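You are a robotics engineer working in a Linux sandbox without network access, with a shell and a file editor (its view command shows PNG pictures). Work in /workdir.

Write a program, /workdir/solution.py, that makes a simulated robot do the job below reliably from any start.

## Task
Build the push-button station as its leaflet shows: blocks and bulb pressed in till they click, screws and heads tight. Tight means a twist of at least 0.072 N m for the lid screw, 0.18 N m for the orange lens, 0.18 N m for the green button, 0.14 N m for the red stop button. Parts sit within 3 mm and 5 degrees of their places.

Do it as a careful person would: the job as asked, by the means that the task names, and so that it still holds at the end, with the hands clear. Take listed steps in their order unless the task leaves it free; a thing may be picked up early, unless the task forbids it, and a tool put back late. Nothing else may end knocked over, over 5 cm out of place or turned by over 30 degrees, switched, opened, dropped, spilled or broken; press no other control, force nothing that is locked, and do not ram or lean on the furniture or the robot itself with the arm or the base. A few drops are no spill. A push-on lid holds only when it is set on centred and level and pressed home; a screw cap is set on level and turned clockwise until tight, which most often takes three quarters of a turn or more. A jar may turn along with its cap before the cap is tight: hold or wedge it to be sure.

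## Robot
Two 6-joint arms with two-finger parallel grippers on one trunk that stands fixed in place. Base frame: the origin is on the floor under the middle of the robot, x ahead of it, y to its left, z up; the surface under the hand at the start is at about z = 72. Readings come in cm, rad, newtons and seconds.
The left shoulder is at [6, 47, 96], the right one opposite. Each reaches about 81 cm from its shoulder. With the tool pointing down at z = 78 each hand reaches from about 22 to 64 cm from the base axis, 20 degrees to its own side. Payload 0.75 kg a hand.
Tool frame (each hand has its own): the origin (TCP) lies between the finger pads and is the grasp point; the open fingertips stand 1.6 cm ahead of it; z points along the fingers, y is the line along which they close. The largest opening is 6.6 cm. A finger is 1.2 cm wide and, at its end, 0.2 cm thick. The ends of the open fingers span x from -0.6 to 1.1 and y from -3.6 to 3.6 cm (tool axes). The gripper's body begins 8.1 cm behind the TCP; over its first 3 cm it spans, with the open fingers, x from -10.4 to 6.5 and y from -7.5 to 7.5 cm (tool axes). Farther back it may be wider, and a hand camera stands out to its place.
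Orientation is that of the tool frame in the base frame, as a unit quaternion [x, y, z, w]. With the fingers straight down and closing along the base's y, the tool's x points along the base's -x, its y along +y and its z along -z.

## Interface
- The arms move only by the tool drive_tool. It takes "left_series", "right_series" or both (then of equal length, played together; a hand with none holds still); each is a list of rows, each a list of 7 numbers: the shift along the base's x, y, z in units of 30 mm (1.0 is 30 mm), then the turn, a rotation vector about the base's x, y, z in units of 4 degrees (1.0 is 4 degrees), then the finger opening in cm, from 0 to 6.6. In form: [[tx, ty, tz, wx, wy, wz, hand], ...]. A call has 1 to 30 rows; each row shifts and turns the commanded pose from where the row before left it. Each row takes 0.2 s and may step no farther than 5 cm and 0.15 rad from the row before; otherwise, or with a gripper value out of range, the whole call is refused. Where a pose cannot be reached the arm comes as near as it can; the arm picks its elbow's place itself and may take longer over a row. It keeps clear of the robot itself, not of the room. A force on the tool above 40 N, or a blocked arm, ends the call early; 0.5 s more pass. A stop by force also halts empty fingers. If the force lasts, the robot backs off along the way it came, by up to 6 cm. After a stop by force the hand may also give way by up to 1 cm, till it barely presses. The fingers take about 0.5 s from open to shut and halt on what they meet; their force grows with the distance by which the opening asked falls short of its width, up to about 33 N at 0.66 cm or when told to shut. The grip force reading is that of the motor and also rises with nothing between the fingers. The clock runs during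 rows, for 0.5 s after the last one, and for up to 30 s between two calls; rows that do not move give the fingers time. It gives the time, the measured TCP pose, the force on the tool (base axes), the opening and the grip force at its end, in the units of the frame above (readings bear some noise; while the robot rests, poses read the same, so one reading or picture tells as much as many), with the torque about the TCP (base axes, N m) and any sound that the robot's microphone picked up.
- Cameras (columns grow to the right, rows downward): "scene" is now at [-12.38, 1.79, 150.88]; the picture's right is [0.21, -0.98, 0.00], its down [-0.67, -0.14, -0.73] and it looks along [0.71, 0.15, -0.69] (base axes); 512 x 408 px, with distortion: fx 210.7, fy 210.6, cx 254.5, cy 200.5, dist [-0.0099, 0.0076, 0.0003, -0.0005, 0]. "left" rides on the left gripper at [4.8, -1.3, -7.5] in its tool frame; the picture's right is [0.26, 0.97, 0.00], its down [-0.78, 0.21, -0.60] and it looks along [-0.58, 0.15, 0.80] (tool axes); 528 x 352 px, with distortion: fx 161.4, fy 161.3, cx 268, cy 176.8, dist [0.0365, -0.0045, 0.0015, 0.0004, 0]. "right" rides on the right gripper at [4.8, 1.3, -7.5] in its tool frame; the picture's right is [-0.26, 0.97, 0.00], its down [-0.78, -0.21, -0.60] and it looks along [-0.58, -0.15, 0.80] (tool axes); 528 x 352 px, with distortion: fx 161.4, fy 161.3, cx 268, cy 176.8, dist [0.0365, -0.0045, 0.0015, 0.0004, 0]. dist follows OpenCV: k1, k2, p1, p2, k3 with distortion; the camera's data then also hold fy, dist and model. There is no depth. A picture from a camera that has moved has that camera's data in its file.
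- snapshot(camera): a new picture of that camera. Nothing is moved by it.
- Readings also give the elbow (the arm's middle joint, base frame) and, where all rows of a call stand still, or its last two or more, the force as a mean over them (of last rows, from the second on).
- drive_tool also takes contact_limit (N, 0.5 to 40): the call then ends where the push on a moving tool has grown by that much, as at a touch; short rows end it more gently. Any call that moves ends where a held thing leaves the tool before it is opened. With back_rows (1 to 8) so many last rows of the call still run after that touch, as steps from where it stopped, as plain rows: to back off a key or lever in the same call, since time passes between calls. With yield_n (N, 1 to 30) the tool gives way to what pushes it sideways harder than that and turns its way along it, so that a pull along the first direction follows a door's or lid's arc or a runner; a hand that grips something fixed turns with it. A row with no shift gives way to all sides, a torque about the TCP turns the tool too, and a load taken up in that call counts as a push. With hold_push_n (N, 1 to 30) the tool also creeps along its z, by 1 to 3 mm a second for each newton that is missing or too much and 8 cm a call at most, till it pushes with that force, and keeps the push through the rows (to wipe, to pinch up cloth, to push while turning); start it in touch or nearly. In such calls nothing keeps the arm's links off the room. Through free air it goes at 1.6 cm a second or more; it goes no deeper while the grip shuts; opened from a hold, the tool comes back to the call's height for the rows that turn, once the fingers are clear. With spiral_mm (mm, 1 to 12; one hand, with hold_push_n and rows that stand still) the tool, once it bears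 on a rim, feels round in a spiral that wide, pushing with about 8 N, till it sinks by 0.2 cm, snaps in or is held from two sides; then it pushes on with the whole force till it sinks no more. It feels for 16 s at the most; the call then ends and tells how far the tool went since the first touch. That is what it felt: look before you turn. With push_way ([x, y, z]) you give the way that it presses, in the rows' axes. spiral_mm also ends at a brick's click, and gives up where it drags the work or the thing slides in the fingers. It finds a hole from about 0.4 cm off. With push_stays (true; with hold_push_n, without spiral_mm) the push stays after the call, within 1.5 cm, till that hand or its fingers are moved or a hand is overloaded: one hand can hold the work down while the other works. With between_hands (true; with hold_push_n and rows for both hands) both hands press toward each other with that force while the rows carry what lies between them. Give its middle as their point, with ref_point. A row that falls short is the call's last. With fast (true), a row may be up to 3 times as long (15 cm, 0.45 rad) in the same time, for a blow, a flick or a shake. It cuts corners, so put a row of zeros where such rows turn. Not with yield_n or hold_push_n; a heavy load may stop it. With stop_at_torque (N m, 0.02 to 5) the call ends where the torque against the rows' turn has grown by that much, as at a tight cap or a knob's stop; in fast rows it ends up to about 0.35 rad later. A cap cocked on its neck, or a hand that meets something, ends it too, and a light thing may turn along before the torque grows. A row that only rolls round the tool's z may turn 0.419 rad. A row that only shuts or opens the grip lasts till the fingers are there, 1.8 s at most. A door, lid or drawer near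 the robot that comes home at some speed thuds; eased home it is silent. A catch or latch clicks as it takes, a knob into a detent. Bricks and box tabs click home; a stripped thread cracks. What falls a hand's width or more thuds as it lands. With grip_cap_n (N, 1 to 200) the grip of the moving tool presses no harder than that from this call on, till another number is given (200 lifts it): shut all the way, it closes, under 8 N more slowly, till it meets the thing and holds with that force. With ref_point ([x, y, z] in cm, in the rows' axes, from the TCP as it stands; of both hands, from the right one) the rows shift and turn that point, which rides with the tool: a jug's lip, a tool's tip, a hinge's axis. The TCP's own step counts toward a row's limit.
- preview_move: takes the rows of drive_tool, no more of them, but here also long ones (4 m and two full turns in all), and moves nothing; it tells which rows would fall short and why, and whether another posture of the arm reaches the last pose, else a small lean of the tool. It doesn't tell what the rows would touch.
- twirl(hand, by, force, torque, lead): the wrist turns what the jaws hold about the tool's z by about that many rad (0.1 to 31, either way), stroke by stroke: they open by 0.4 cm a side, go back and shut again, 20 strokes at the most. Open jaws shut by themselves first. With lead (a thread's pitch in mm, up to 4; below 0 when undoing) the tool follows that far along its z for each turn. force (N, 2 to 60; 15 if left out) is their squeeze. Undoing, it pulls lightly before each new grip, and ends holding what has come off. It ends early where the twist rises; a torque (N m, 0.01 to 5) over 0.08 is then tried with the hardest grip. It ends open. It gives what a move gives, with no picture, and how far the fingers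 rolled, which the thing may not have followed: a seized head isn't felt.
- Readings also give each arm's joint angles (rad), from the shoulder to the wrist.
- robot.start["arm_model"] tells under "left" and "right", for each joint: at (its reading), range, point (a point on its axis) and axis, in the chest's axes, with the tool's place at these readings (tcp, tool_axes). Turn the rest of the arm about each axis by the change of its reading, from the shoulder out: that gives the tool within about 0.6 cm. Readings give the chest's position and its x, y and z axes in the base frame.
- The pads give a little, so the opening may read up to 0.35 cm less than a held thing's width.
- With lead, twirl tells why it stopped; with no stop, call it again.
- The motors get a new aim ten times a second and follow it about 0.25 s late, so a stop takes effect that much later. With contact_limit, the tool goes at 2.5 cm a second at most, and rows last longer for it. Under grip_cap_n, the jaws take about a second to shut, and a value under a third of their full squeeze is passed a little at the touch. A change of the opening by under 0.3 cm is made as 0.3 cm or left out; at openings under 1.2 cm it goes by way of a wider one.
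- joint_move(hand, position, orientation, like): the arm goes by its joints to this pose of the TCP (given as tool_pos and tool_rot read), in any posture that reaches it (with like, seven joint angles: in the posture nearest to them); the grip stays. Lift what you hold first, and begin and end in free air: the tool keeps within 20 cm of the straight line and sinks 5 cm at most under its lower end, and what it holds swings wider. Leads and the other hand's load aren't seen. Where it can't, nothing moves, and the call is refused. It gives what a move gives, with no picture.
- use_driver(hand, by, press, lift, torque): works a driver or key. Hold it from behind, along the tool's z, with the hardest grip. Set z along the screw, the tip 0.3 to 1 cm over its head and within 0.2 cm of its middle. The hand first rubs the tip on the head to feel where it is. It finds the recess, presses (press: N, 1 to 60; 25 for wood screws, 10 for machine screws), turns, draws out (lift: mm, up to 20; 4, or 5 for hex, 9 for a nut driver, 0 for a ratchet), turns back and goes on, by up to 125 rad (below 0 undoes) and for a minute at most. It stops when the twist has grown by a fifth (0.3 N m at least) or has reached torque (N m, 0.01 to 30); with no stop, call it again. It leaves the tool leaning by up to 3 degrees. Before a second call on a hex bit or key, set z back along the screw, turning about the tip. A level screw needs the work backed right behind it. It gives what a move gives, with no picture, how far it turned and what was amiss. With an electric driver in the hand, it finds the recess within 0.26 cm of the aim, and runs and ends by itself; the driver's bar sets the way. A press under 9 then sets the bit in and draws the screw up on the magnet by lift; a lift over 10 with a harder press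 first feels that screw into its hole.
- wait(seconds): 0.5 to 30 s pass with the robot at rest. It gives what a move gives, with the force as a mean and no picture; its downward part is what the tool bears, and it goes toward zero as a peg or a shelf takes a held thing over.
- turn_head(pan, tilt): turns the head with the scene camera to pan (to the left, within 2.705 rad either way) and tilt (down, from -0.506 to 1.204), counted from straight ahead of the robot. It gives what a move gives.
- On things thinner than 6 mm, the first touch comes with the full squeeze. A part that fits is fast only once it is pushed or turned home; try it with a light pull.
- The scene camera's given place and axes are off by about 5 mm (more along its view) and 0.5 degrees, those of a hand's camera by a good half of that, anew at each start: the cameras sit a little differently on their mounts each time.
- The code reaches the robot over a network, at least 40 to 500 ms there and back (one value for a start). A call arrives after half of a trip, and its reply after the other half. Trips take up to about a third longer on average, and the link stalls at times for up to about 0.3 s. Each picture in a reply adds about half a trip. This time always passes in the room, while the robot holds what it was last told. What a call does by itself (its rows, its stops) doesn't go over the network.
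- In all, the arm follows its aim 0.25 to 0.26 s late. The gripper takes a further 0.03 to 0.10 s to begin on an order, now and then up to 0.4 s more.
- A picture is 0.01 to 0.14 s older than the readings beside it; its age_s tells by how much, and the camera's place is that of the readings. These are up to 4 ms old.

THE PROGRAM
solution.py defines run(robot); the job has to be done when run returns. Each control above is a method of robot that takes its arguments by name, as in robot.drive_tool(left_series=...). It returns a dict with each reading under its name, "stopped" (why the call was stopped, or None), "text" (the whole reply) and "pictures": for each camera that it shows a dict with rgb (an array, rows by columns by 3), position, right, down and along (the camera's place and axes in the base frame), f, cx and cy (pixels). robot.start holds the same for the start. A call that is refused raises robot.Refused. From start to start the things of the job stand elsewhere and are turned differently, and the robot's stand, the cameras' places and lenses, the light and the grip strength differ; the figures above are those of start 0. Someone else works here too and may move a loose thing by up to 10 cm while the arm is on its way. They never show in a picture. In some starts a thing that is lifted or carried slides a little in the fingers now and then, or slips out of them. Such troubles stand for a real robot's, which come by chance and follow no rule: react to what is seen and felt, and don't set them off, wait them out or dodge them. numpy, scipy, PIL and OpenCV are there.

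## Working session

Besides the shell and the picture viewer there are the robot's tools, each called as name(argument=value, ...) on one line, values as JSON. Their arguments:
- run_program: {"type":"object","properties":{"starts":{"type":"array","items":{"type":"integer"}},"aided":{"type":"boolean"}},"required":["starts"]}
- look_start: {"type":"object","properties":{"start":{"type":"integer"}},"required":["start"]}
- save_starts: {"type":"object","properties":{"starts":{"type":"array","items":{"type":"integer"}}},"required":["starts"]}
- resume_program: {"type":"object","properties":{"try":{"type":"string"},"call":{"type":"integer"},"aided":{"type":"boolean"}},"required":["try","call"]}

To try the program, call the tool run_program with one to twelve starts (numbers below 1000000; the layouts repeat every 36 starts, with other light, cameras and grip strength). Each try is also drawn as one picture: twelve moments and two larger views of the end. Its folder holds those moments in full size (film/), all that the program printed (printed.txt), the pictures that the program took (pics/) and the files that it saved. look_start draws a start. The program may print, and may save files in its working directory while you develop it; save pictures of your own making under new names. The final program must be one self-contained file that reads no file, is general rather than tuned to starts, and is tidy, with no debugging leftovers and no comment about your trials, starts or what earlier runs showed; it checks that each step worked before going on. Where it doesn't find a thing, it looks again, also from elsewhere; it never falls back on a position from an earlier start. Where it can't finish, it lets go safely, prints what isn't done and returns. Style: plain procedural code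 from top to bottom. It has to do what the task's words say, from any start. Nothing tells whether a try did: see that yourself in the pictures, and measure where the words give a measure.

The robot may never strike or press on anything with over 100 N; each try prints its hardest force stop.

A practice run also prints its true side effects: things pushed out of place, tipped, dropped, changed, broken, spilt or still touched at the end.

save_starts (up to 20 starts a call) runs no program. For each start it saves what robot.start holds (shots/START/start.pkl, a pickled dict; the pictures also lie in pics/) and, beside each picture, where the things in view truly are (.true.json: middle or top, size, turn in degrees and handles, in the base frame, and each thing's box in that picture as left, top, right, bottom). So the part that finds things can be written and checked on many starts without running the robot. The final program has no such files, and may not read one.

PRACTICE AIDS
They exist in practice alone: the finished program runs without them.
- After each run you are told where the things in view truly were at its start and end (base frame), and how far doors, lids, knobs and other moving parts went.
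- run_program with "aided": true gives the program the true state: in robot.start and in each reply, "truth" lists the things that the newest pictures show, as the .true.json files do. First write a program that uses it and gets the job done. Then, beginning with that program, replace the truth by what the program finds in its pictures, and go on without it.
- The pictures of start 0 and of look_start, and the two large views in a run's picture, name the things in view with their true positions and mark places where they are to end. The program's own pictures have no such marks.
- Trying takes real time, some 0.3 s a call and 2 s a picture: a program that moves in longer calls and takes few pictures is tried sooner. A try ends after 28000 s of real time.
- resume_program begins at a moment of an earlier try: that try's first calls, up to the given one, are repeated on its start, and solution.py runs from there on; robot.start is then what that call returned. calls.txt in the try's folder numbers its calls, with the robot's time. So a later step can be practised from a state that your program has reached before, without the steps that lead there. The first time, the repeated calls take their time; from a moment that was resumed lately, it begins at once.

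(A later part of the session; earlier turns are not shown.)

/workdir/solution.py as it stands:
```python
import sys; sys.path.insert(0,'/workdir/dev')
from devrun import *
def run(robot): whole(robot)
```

```bash
cd /workdir && ls && wc -l src/* && cat dev/devrun.py && cat dev/build.py && cat dev/t.sh && cat dev/ed.py
```

```text
dev
pics
runs
shots
solution.py
src
start0
v
     9 src/00_head.py
   111 src/10_geometry.py
    86 src/20_shapes.py
    89 src/25_kit.py
    71 src/27_parts.py
   166 src/30_vision.py
   207 src/40_arm.py
    77 src/45_room.py
   215 src/50_survey.py
   292 src/60_finding.py
   105 src/70_planning.py
   159 src/80_handling.py
   167 src/85_fitting.py
    45 src/86_tightening.py
    83 src/87_station.py
   114 src/88_driver.py
    73 src/90_run.py
  2069 total
"dev harness: logs calls, keeps views"
import base
from base import *
T0=os.times().elapsed
class Spy:
    def __init__(s,robot,n=0): s._r=robot; s.Refused=robot.Refused; s.start=robot.start; s.truth={}; s.f=open('trace.txt','w'); s.n=n; s.clock=0; s.note(robot.start); s.last=robot.start
    def note(s,r):
        for t in r.get('truth',[]): s.truth[t['name']+(str(round(t['centre'][1])) if t['name']=='lid screw' else '')]=t
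        s.clock=r.get('clock',s.clock)
    def __getattr__(s,name):
        def call(**kw):
            s.n+=1
            try: r=getattr(s._r,name)(**kw)
            except s.Refused as e: s.log('REFUSED',name,e); raise
            s.note(r); s.last=r
            notes=[l for l in r['text'].split('\n') if l and not l.startswith(('clock','left_','right_','chest','head pan','left joints','right joints','taken','truth'))]
            if notes or r.get('stopped'): s.log('NOTE',name,r.get('stopped'),notes)
            return r
        return call
    def log(s,*a): print(f'[{s.n} {s.clock:.0f}s]',*[round(float(x),3) if isinstance(x,(float,np.floating)) else x for x in a],file=s.f,flush=True)
def slim(v): return {k:x for k,x in v.items() if k not in('tone','tints','open')}
def debug(tag,cell,*a,dump=None,spy=None):
    r=cell['robot']
    if spy and 'truth' in r.start:
        r.snapshot(camera=spy['hand']); spot=cell['poses'][a[0]][:3,3]
        a=(*a,[(t['centre'][2],t['yaw']-r.truth['station case']['yaw']) for t in r.last['truth'] if np.linalg.norm((t['centre']-spot)[:2])<2.5 and t['name'][-4:]==a[0][-4:]])
    if a and isinstance(a[0],dict) and 'rgb' in a[0]:
        os.makedirs('dbg',exist_ok=True); v,sh,T=a[:3]; a=a[3:]
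        px=project(v,apply(T,sh['edges'][:,:3]))[0].clip(0,(528,352)); c=(px.min(0)+px.max(0))/2; h=int(np.ptp(px,axis=0).max()/2+14)
        im=draw(v,[(sh,T)],sc=max(1,round(200/h)),crop=(c,h)); im=cv2.resize(im,(360,360),interpolation=cv2.INTER_AREA)
        cv2.putText(im,f'{r.n} {tag}',(4,14),0,0.5,(0,255,255),1); cv2.imwrite(f'dbg/{r.n:04d}_{tag}.png',im)
        pickle.dump((slim(v),T),open(f'dbg/{r.n:04d}_{tag}.pkl','wb'))
    if dump: os.makedirs('dbg',exist_ok=True); pickle.dump(([slim(v) for v in dump],{k:v for k,v in cell.items() if k!='robot'},a,r.truth),open(f'dbg/{r.n:04d}_{tag}_all.pkl','wb'))
    r.log(tag,*a)
base.debug=debug
def checkpoint(cell,tag=''):
    r=cell['robot']; os.makedirs('ck',exist_ok=True); pickle.dump({k:v for k,v in cell.items() if k!='robot'},open(f'ck/{r.n}.pkl','wb')); r.log('CHECKPOINT',tag,'cpu %.0f real %.0f'%(time.process_time(),os.times().elapsed-T0))
base.checkpoint=checkpoint
def begin(robot,ck=None):
    if robot.start['clock']>0:
        start=os.getcwd().split('_')[-1]; best=None
        for f in sorted(glob.glob(f'/workdir/runs/*_{start}/ck/*.pkl')):
            run=os.path.dirname(os.path.dirname(f)); n=int(os.path.basename(f)[:-4])
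            if not os.path.exists(run+'/calls.txt'): continue
            t=[float(l.split()[1]) for l in open(run+'/calls.txt') if l.split()[0]==str(n)]
            if t and (best is None or abs(t[0]-robot.start['clock'])<=best[0]): best=(abs(t[0]-robot.start['clock']),f,n)
        cell=pickle.load(open(best[1],'rb')); cell['robot']=Spy(robot,best[2]); cell['robot'].log('RESUMED',best); return cell
    return new_cell(Spy(robot))
def whole(robot,steps=None,upto=None):
    cell=begin(robot); steps=steps or list_steps(); cell.setdefault('step',0); base.print=lambda *a:None
    while cell['step']<len(steps[:upto]):
        w,*a=steps[cell['step']]; checkpoint(cell,w)
        if not attempt(cell,*a): print('FAILED',w); debug('FAILED',cell,w); break
        cell['step']+=1
    attempt(cell,stand_clear); checkpoint(cell,'end'); return cell
import glob,re,ast,sys
parts=[]
for f in sorted(glob.glob('/workdir/src/*.py')):
    parts.append(''.join(l for l in open(f) if not re.match(r'\s*(debug|checkpoint)\(',l)).strip('\n'))
s='\n\n\n'.join(parts)+'\n'
tree=ast.parse(s)
out=sys.argv[1] if len(sys.argv)>1 else '/workdir/solution.py'
open(out,'w').write(s)
names=[n.name for n in tree.body if isinstance(n,(ast.FunctionDef,ast.ClassDef))]+[x.id for n in tree.body if isinstance(n,ast.Assign) for t in n.targets for x in ast.walk(t) if isinstance(x,ast.Name)]+[a.name for n in tree.body if isinstance(n,ast.ImportFrom) for a in n.names]
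loads={x.id for x in ast.walk(tree) if isinstance(x,ast.Name) and isinstance(x.ctx,ast.Load)}
print('unused globals',[n for n in names if n not in loads and n!='run'])
import builtins
for fn in tree.body:
    if isinstance(fn,ast.FunctionDef):
        st={x.id for x in ast.walk(fn) if isinstance(x,ast.Name) and isinstance(x.ctx,ast.Store)}|{a.arg for x in ast.walk(fn) if isinstance(x,ast.arguments) for a in x.args+x.kwonlyargs+[y for y in (x.vararg,x.kwarg) if y]}|{x.name for x in ast.walk(fn) if isinstance(x,(ast.FunctionDef,ast.ExceptHandler)) and x is not fn and x.name}
        ld={x.id for x in ast.walk(fn) if isinstance(x,ast.Name) and isinstance(x.ctx,ast.Load)}
        if st-ld-{'_'}: print(fn.name,'unused',st-ld-{'_'})
        und=ld-st-set(names)-set(dir(builtins))-{'np','cv2'}
        if und: print(fn.name,'UNDEFINED',und)
        if (st&set(names)): print(fn.name,'shadows',st&set(names))
print(len(s.split('\n')),'lines; longest',max(map(len,s.split('\n'))))
#!/bin/bash
# t.sh run [pattern] [width]
grep -E "${2:-.}" /workdir/runs/$1/trace.txt | sed -E "s/; the commanded pose is now the measured one//g; s/stopped in row [0-9]+ \((left|right) hand\)://g; s/ +/ /g; s/\[ /[/g; s/ \]/]/g; s/([ [-])0\./\1./g; s/, ' it sank.*//; s/NOTE drive_tool (None )?//" | cut -c1-${3:-170}
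import re,glob
def _f(a):
    fs=[f for f in sorted(glob.glob('/workdir/src/*.py')) if a in open(f).read()]; assert len(fs)==1,(a,fs); return fs[0]
def sub(a,b):
    f=_f(a); s=open(f).read(); assert s.count(a)==1,(a,s.count(a)); open(f,'w').write(s.replace(a,b))
def fn(name,new):
    f=_f('\ndef '+name+'('); s=open(f).read(); i=s.index('\ndef '+name+'(')+1; j=i+re.search(r'\n\n\n(?=\S)|\Z',s[i:]).start()
    open(f,'w').write((s[:i]+new.strip('\n')+s[j:] if new else s[:i]+s[j:].lstrip('\n')).rstrip('\n')+'\n')
```

```bash
cd /workdir && cat src/00_head* src/10_geometry* src/20_shapes* src/25_kit* src/27_parts*
```

```text
"""Builds the push-button station: blocks, bulb, lid, screws, legend plates and heads, in the leaflet's order."""

from itertools import product
from math import acos, atan2, cos, hypot, pi, radians, sin

import cv2
import numpy as np
from scipy.spatial import ConvexHull
from scipy.spatial.transform import Rotation
# ---------------------------------------------------------------- poses and arm geometry

X, Y, Z = np.eye(3)
DOWN = np.diag([-1.0, 1.0, -1.0])
SIDE = {"left": 1.0, "right": -1.0}
UPPER_ARM, FOREARM, HAND = np.array([5.955, 0.0, 30.0]), 30.0, 19.975
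JOINT_LOW = np.array([-3.054, -1.815, 0.035, -3.054, -1.832, -3.054])
JOINT_HIGH = np.array([3.054, 1.2217, 3.106, 3.054, 2.199, 3.054])


def unit(v):
    return np.asarray(v, float) / (np.linalg.norm(v, axis=-1, keepdims=True) + 1e-12)


def rot_x(a):
    return np.array([[1, 0, 0], [0, cos(a), -sin(a)], [0, sin(a), cos(a)]])


def rot_y(a):
    return np.array([[cos(a), 0, sin(a)], [0, 1, 0], [-sin(a), 0, cos(a)]])


def rot_z(a):
    return np.array([[cos(a), -sin(a), 0], [sin(a), cos(a), 0], [0, 0, 1]])


def rot(vector):
    return cv2.Rodrigues(np.asarray(vector, float))[0]


def rot_vector(R):
    return Rotation.from_matrix(R).as_rotvec()


def pose(R=np.eye(3), p=(0, 0, 0)):
    T = np.eye(4)
    T[:3, :3], T[:3, 3] = R, p
    return T


def shift(p):
    return pose(p=p)


def standing(x, y, z, yaw=0.0):
    return pose(rot_z(yaw), (x, y, z))


def yaw_of(T):
    return atan2(T[1, 0], T[0, 0])


def inverse(T):
    return pose(T[:3, :3].T, -T[:3, :3].T @ T[:3, 3])


def apply(T, points):
    """Points moved by a pose, or by each of a stack of poses."""
    return np.asarray(points, float) @ np.swapaxes(T[..., :3, :3], -1, -2) + (T[:3, 3] if T.ndim == 2 else T[:, None, :3, 3])


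def nudge(T, step):
    """T shifted by step[:3] and turned about its own origin by step[3:]."""
    return pose(rot(step[3:]) @ T[:3, :3], T[:3, 3] + step[:3])


def difference(A, B):
    """The step that nudges B onto A."""
    return np.r_[A[:3, 3] - B[:3, 3], rot_vector(A[:3, :3] @ B[:3, :3].T)]


def shoulder(hand):
    return np.array([6.0, 47.0 * SIDE[hand], 96.0])


def arm_chain(hand, q):
    """The tool pose, and the axis and a point of each joint."""
    way = -SIDE[hand]
    waist = rot_z(way * q[0])
    elbow = shoulder(hand) + waist @ rot_y(q[1]) @ UPPER_ARM
    forearm = waist @ rot_y(q[1] + q[2]) @ rot_z(way * q[3])
    wrist = elbow + FOREARM * forearm[:, 2]
    tool = forearm @ rot_y(q[4]) @ rot_z(way * q[5])
    axes = [way * Z, waist[:, 1], waist[:, 1], way * forearm[:, 2], forearm[:, 1], way * tool[:, 2]]
    points = [shoulder(hand), shoulder(hand), elbow, wrist, wrist, wrist]
    return pose(tool, wrist + HAND * tool[:, 2]), np.array(axes), np.array(points)


def forward(hand, q):
    return arm_chain(hand, q)[0]


def jacobian(hand, q):
    T, axes, points = arm_chain(hand, q)
    return np.vstack([np.cross(axes, T[:3, 3] - points).T, axes.T])


def joints_for(hand, T):
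    """Joint angles (elbow up, wrist bent down) for one or many tool poses; beyond reach the arm is straight."""
    way, upper, bend = -SIDE[hand], hypot(UPPER_ARM[0], UPPER_ARM[2]), atan2(UPPER_ARM[0], UPPER_ARM[2])
    x, y, z = np.moveaxis(T[..., :3, 3] - HAND * T[..., :3, 2] - shoulder(hand), -1, 0)
    fold = np.arccos(np.clip((x * x + y * y + z * z - upper ** 2 - FOREARM ** 2) / (2 * upper * FOREARM), -1, 1))
    heading = np.arctan2(y, x)
    lean = np.arctan2(np.hypot(x, y), z) - np.arctan2(FOREARM * np.sin(fold), upper + FOREARM * np.cos(fold))
    cos_h, sin_h, cos_p, sin_p = (f(a)[..., None] for a in (heading, lean + fold) for f in (np.cos, np.sin))
    outward = cos_h * T[..., 0, :3] + sin_h * T[..., 1, :3]
    under = cos_p * outward - sin_p * T[..., 2, :3]
    aside = cos_h * T[..., 1, :3] - sin_h * T[..., 0, :3]
    along = sin_p * outward + cos_p * T[..., 2, :3]
    return np.stack([way * heading, lean - bend, fold + bend, way * np.arctan2(aside[..., 2], under[..., 2]),
                     np.arccos(along[..., 2].clip(-1, 1)), way * np.arctan2(along[..., 1], -along[..., 0])], axis=-1)
# ---------------------------------------------------------------- shapes
# A shape has "edges" (rows of point, direction, the two face normals, sharpness and length)
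# and "solids" (convex bodies, as their corners and their face planes).

def edge_rows(a, b, normal_1, normal_2, sharp, spacing):
    a, b = np.asarray(a, float), np.asarray(b, float)
    length = np.linalg.norm(b - a)
    count = max(1, round(length / spacing))
    points = a + np.outer((np.arange(count) + 0.5) / count, b - a)
    return np.c_[points, np.tile(np.r_[unit(b - a), normal_1, normal_2, sharp, length / count], (count, 1))]


def join(*shapes):
    return {"edges": np.vstack([s["edges"] for s in shapes]), "solids": [b for s in shapes for b in s["solids"]]}


def moved(shape, T):
    edges, R = shape["edges"].copy(), T[:3, :3]
    edges[:, :12] = (edges[:, :12].reshape(-1, 3) @ R.T).reshape(-1, 12)
    edges[:, :3] += T[:3, 3]
    back = inverse(T)
    return {"edges": edges, "solids": [(apply(T, corners), planes @ back) for corners, planes in shape["solids"]]}


def detail(shape, point, radius):
    """A shape with only those of its edges that lie near a point."""
    return {**shape, "edges": shape["edges"][np.linalg.norm(shape["edges"][:, :3] - point, axis=1) < radius]}


def hull(corners):
    """A convex body without edges: it only hides things and stands in the way."""
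    found = ConvexHull(corners)
    planes = np.unique(found.equations.round(5), axis=0)
    return {"edges": np.zeros((0, 14)), "solids": [(found.points[found.vertices], planes)]}


def filler(xs, ys, zs):
    return hull([(x, y, z) for x in xs for y in ys for z in zs])


def rectangle(xs, ys):
    return [(xs[0], ys[0]), (xs[1], ys[0]), (xs[1], ys[1]), (xs[0], ys[1])]


def circle(x, y, radius, count=24):
    return [(x + radius * cos(2 * pi * k / count), y + radius * sin(2 * pi * k / count)) for k in range(count)]


def marking(outline, z, spacing=0.3, closed=True):
    """A line that is seen from above."""
    pairs = zip(outline, outline[1:] + outline[:1] * closed)
    return {"edges": np.vstack([edge_rows((*a, z), (*b, z), Z, Z, 1, spacing) for a, b in pairs]), "solids": []}


def prism(outline, zs, spacing=0.25):
    """The edges of an upright body with an anticlockwise outline."""
    points = np.c_[outline, np.zeros(len(outline))]
    following = np.roll(points, -1, axis=0)
    normals = unit(np.cross(following - points, Z))
    rows = []
    for k, (a, b) in enumerate(zip(points, following)):
        rows += [edge_rows(a + zs[0] * Z, b + zs[0] * Z, normals[k], -Z, 1, spacing),
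                 edge_rows(a + zs[1] * Z, b + zs[1] * Z, normals[k], Z, 1, spacing),
                 edge_rows(a + zs[0] * Z, a + zs[1] * Z, normals[k], normals[k - 1], 1, spacing)]
    return {"edges": np.vstack(rows), "solids": []}


def box(xs, ys, zs, spacing=0.25):
    return join(prism(rectangle(xs, ys), zs, spacing), filler(xs, ys, zs))


def lathe(profile, sharp=(), count=32, spacing=0.15):
    """A convex turned body from (radius, z) pairs, bottom to top; sharp lists the rims that show as lines."""
    profile = np.array(profile, float)
    steps = np.diff(profile, axis=0)
    slopes = np.vstack([[0, -1], unit(np.c_[steps[:, 1], -steps[:, 0]]), [0, 1]])
    half = pi / count
    ahead, behind = rot_z(half), rot_z(-half)
    points = np.c_[profile[:, 0] * (1 + half ** 2 / 3), 0 * profile[:, 0], profile[:, 1]]
    normals = np.c_[slopes[:, 0], 0 * slopes[:, 0], slopes[:, 1]]
    rows = [edge_rows(behind @ p, ahead @ p, normals[k], normals[k + 1], k in sharp, 9) for k, p in enumerate(points)]
    rows += [edge_rows(ahead @ a, ahead @ b, n, ahead @ ahead @ n, 0, spacing)
             for a, b, n in zip(points, points[1:], normals[1:])]
    wedge = {"edges": np.vstack(rows), "solids": []}
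    body = hull([(*xy, z) for radius, z in profile for xy in circle(0, 0, radius, 12)])
    return join(body, *[moved(wedge, pose(rot_z(2 * half * k))) for k in range(count)])
# ---------------------------------------------------------------- the kit and the gripper (cm)
# Each part has its origin in the middle of its foot, z up and x away from the robot, as it sits in the station.

TABLE, BOARD_TOP = 72.0, 72.9
PITCH, SCREW_SPAN, SEAT_FLOOR, CASE_TOP, LID_TOP, COLLAR_TOP, TOWER_TOP = 4.6, 7.8, 1.1, 3.46, 2.88, 3.86, 3.28
RING, SHANK, SCREW_LENGTH = 0.18, 3.62, 3.98


def block_shape(*extras):
    outline = [(-1.89, 0), (1.89, 0), (1.89, 2.14), (0.89, 2.14), (0.89, TOWER_TOP), (-0.89, TOWER_TOP),
               (-0.89, 2.14), (-1.89, 2.14)]
    return join(moved(prism(outline, (-0.89, 0.89)), pose(rot_x(pi / 2))),
                filler((-1.89, 1.89), (-0.89, 0.89), (0, 2.14)), filler((-0.89, 0.89), (-0.89, 0.89), (2, TOWER_TOP)),
                *extras)


def case_shape():
    shapes = [box((-5.44, 5.44), (-11.44, 11.44), (0, 0.63), 0.5), filler((-1, 1), (8.8, 10.6), (0.8, 3)),
              filler((-2.3, 2.3), (-6.7, 6.7), (0, 1.45)), prism(rectangle((-2.9, 2.9), (-8.8, 8.8)), (0.63, CASE_TOP), 0.5)]
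    for side in (1, -1):
        shapes += [filler((2.3 * side, 2.9 * side), (-6.7, 6.7), (0, 3.85)),
                   filler((-2.9, 2.9), (6.7 * side, 8.8 * side), (0, CASE_TOP)),
                   filler((-2, 2), (6.4 * side, 6.7 * side), (3.2, 3.85)),
                   marking(circle(0, SCREW_SPAN * side, 0.28, 10), CASE_TOP)]
    for y in (-PITCH, 0, PITCH):
        shapes += [marking(rectangle((-a, a), (y - b, y + b)), 1.53, 0.4) for a, b in ((1.92, 0.95), (2.17, 1.19))]
    return join(*shapes)


def lid_shape():
    collar = join(lathe([(1.09, LID_TOP), (1.09, COLLAR_TOP)], (0,), 24, 0.3), marking(circle(0, 0, 0.76), COLLAR_TOP))
    return join(box((-2.9, 2.9), (-8.8, 8.8), (0, LID_TOP), 0.5),
                *[moved(collar, shift(y * Y)) for y in (-PITCH, 0, PITCH)],
                *[marking(circle(0, y, 0.29, 10), LID_TOP) for y in (-SCREW_SPAN, SCREW_SPAN)])


def plate_shape():
    rim, bore = circle(0, 0, 1.56, 40), circle(0, 0, 1.13, 40)
    ring = [hull([(*line[k - j], z) for line in (rim, bore) for j in (0, 2, 4) for z in (0, RING)]) for k in range(0, 40, 4)]
    return join(box((-2.89, -1.76), (-1.53, 1.53), (0, 0.84), 0.2), filler((-1.76, -1.2), (-1.53, 1.53), (0, 0.14)), *ring,
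                marking(rim[-15:] + rim[:16], RING, closed=False), marking(bore, RING),
                *[marking([(-1.2, 1.05 * side), (-1.2, 1.53 * side), (-1.76, 1.53 * side)], 0.14, 0.2, False)
                  for side in (1, -1)])


def fingers(gap):
    return join(*[moved(FINGER, np.diag([1.0, side, 1, 1]) @ shift(gap / 2 * Y)) for side in (1, -1)])


BOARD = join(marking(rectangle((-16.4, 16.4), (-36.88, 36.88)), 0, 1.0), filler((-16.5, 16.5), (-37, 37), (-0.9, -0.01)),
             box((-0.48, 2.5), (-23, -15), (0, 2.38), 0.5))
CASE, LID, PLATE = case_shape(), lid_shape(), plate_shape()
RIBS = join(*[marking([(-2.7, y + aside), (-1.4, y + aside)], LID_TOP + 0.05, closed=False)
              for y in (-PITCH, 0, PITCH) for aside in (-1.72, 1.72)])
SWITCH_BLOCK = block_shape(box((-0.29, 0.29), (-0.29, 0.29), (TOWER_TOP, 3.78)))
LAMP_BLOCK = block_shape(marking(circle(0, 0, 0.49, 16), TOWER_TOP))
BULB = join(lathe([(0.6, 1.05), (0.59, 2.13), (0.36, 2.56)], (0, 2), 24), lathe([(0.44, 0), (0.44, 1.05)], (), 24))
SCREW = join(lathe([(0.42, SHANK), (0.42, 3.9), (0.35, SCREW_LENGTH)], (), 24), lathe([(0.23, 0), (0.23, SHANK)], (), 16))
LENS = join(lathe([(1.46, 1.18), (1.43, 2.04), (0.9, 2.55), (0.3, 2.7)], (0,)), lathe([(1.48, 0), (1.48, 1.18)]))
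GREEN_BUTTON = join(lathe([(1.5, 1.12), (1.5, 1.45)], (0,)), lathe([(1.1, 1.45), (1.1, 1.84)], (1,)),
                    lathe([(1.5, 0), (1.5, 1.12)]))
STOP_BUTTON = join(lathe([(1.48, 1.53), (1.88, 1.74), (1.88, 2.46), (1.3, 2.8), (0.3, 2.88)], (0,)),
                   lathe([(1.48, 0), (1.48, 1.53)]))
SCREWDRIVER = join(lathe([(0.68, 10.2), (1.12, 10.5), (1.32, 11.0), (1.26, 12.72)], (3,), 24, 0.3),
                   lathe([(1.65, 18.9), (1.6, 19.65), (1.2, 20.2), (0.5, 20.4)], (0,), 24, 0.3),
                   lathe([(1.26, 12.72), (1.55, 14.3), (1.62, 15.5), (1.65, 18.9)], (), 24, 0.5),
                   lathe([(0.05, 0), (0.2, 0.35), (0.21, 1.45)], (), 12), lathe([(0.25, 1.45), (0.25, 10.2)], (), 12, 0.4))

SCREW_HOLES = np.array([(1, -16.8, 3), (1, -21.2, 3)])
BULB_HOLDER = filler((-7.5, -4.5), (15.7, 18.7), (0, 0.8))
LABEL = filler((-16.3, -14.8), (-5.8, 5.8), (-0.2, 0.1))
LEAFLET = moved(marking(rectangle((0, 30), (-21, 21)), 0, 1.0), pose(rot_y(radians(-60)), 0.5 * Z))
EASEL = join(*[filler((x - 0.5, 19), (-21.5, 21.5), (0, min(1.75 * x + 5, 27))) for x in np.arange(0, 15, 2.5)])
DECK = filler((-20, 19), (-62, 62), (TABLE, 83.4))
DRIVER_BAY = filler((4, 30), (-55, -12), (0, 1))
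FIXTURES = join(BOARD, BULB_HOLDER, LABEL)

PAD_X, FINGER_TIP = 0.32, 1.6
FINGER_LINES = [((0.81, 0, 1.6), (-0.17, 0, 1.6)), ((-0.17, -0.01, 1.6), (-2.52, 0.646, -4.986)),
                ((0.825, 0.227, 1.587), (1.828, 2.365, -3.386)), ((0.214, 0.206, -0.224), (0.984, 0.622, -4.282)),
                ((-1.643, 0.729, -5.591), (1.649, 0.757, -5.576))]
FINGER = join({"edges": np.vstack([edge_rows(a, b, X, -X, 1, 0.12) for a, b in FINGER_LINES]), "solids": []},
              hull([(0.9, -0.06, 1.66), (-0.27, -0.06, 1.66), (0.9, 0.28, 1.66), (-0.27, 0.28, 1.66), (2.15, 0.5, -4),
                    (1.95, 2.55, -3.7), (-2.75, 0.62, -5.4), (-2.5, 2.7, -5.4), (-1.9, 2.5, -3.6), (2, 0.65, -5.6)]),
              hull([(x, y, z) for x, z in ((1.9, -3.7), (2.8, -4.6), (2.85, -5.4), (2.2, -7.5), (-2.2, -7.5), (-2.6, -5.4))
                    for y in (0.55, 2.8)]))
RAIL = filler((-2, 1.5), (-8, 8), (-9, -6.7))
MOUNT = {"left": pose(rot_z(radians(75.16)) @ rot_x(radians(-36.62)), (4.93, -1.35, -7.43)),
         "right": pose(rot_z(radians(104.84)) @ rot_x(radians(-36.64)), (4.86, 1.16, -7.48))}
# ---------------------------------------------------------------- the parts

def kind(shape, tinted, rests, turns, entry, proud, grips, steady=2, bites=(0.5, 0.28)):
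    """A kind of part.

    tinted: how many of its solids carry its colour. rests: the sides that it can rest on, each as its own upward
    direction; it may be put down on the first steady ones. turns: in how many turns it looks the same.
    entry: how high over its place it meets the rim. proud: how high it may stand before it is pressed or screwed home.
    grips: for each the middle, the closing axis, the width and a cost. bites: how far the fingertips reach past that middle.
    """
    corners = np.vstack([corners for corners, _ in shape["solids"]])
    middle = (corners.min(0) + corners.max(0)) / 2
    return {"shape": shape, "paint": [(solid[0], k < tinted) for k, solid in enumerate(shape["solids"])],
            "rests": unit(rests), "steady": steady, "turns": turns, "entry": entry, "proud": proud, "grips": grips,
            "corners": corners, "middle": middle, "radius": np.linalg.norm(corners - middle, axis=1).max(),
            "bites": bites, "creep": 0.11, "lying height": 0.55 * np.ptp(corners, axis=0).min()}


def block_kind(shape, height):
    grips = [((0, 0, 2.8), X, 1.78, 0), ((0, 0, 2.3), Y, 1.78, 0), ((0, 0, 1.2), Y, 1.78, 0.2), ((0, 0, 1.2), X, 3.78, 0.2),
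             ((1.55, 0, 1.07), Z, 2.14, 0.8), ((0, 0, height / 2), Z, height, 0.5)]
    for side in (1, -1):
        diagonals = [((1.89, 0, 0), (-1.89, 0, 2.14)), ((1.89, 0, 0), (-0.89, 0, TOWER_TOP)), ((1.89, 0.89, 1.2), (-1.89, -0.89, 1.2))]
        grips += [((a + b) / 2, unit(a - b), np.linalg.norm(a - b) - 0.1, 3) for a, b in np.multiply(diagonals, (side, 1, 1))]
    return kind(shape, 2, [Z, Y, X], 2, 0.43, 0.24, grips)


def head_kind(shape, tinted, height, width, lean):
    head = kind(shape, tinted, [Z, X + lean * Z, -Z], ROUND, 0.8, 0.45, [((0, 0, height), Y, width, 0)])
    head["paint"].append((np.c_[circle(0, 0, 1.05, 12), np.zeros(12)], True))
    return head


ROUND = 24
LAMP, SWITCH = block_kind(LAMP_BLOCK, TOWER_TOP), block_kind(SWITCH_BLOCK, 3.78)
PILOT_BULB = kind(BULB, 1, [X, Z], ROUND, 0.85, 0.66, [((0, 0, 1.75), Y, 1.18, 0)], 1)
COVER = kind(LID, 1, [Z], 1, 0.39, 0.05, [((0, 0, 3.6), axis, 2.18, 0) for axis in (X, Y)])
LID_SCREW = kind(SCREW, 2, [X + 0.055 * Z], ROUND, SHANK, 0.8, [((0, 0, 3.8), Y, 0.86, 0)])
LEGEND = kind(PLATE, 12, [Z, X, -Z - 0.2 * X], 1, 0.98, 0.1,
              [((-2.33, 0, 0.7), Y, 3.06, 0), ((-2.33, 0, 0.2), Y, 3.06, 0.2)]
              + [((-2.33, y, 0.8), X, 1.13, 0.5 + abs(y)) for y in (-1, 0, 1)])
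GREY_LEGEND = {**LEGEND, "paint": LEGEND["paint"] + [(np.c_[rectangle((-2.7, -1.95), (-1.4, 1.4)), [0.85] * 4], False)]}
FACE = CASE_TOP + LID_TOP

KIT = {
    "white lamp block": {**LAMP, "colour": "white", "place": (0, PITCH, SEAT_FLOOR)},
    "green switch block": {**SWITCH, "colour": "green", "place": (0, 0, SEAT_FLOOR)},
    "red switch block": {**SWITCH, "colour": "red", "place": (0, -PITCH, SEAT_FLOOR)},
    "bulb": {**PILOT_BULB, "colour": "cream", "place": (0, PITCH, SEAT_FLOOR + TOWER_TOP - 0.85)},
    "lid": {**COVER, "colour": "yellow", "place": (0, 0, CASE_TOP)},
    "right screw": {**LID_SCREW, "colour": "steel", "place": (0, -SCREW_SPAN, FACE - SHANK)},
    "left screw": {**LID_SCREW, "colour": "steel", "place": (0, SCREW_SPAN, FACE - SHANK)},
    "black plate": {**GREY_LEGEND, "colour": "black", "place": (0, 0, FACE)},
    "white plate": {**GREY_LEGEND, "colour": "white", "place": (0, PITCH, FACE)},
    "red plate": {**LEGEND, "colour": "red", "place": (0, -PITCH, FACE)},
    "green button": {**head_kind(GREEN_BUTTON, 2, 0.9, 3.0, 0), "colour": "green", "place": (0, 0, FACE + RING)},
    "orange lens": {**head_kind(LENS, 1, 1.2, 2.96, 0), "colour": "orange", "place": (0, PITCH, FACE + RING)},
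    "red stop button": {**head_kind(STOP_BUTTON, 1, 2.1, 3.76, 0.23), "colour": "red", "place": (0, -PITCH, FACE + RING)},
}
DRIVER = kind(SCREWDRIVER, 2, [X + 0.059 * Z], ROUND, 0.3, 0, [((0, 0, 17), Y, 3.27, 0)], bites=(1.2,))
PARTS = {**KIT, "screwdriver": {**DRIVER, "colour": "red", "creep": 0.25}}
SCREWS = ["right screw", "left screw"]
USUAL_SPOTS = {"right screw": SCREW_HOLES, "left screw": SCREW_HOLES, "screwdriver": [(9, -24.5, 1.2)]}
SNAPS = ["white lamp block", "green switch block", "red switch block", "bulb"]

# For the heads: the twist that is asked for, the height of the fingertips over the foot, and the width there.
HEADS = {"green button": (0.18, 0.95, 3.0), "orange lens": (0.18, 1.0, 2.96), "red stop button": (0.14, 1.85, 3.76)}
SCREW_TWIST = 0.072

STATION = {"shape": join(CASE, *[moved(part["shape"], shift(part["place"])) for part in KIT.values()]),
           "bites": (0.5, 0.28), "grips": [((0, y, 2.6), X, 5.8, 0) for y in (-7, 7)]}
```

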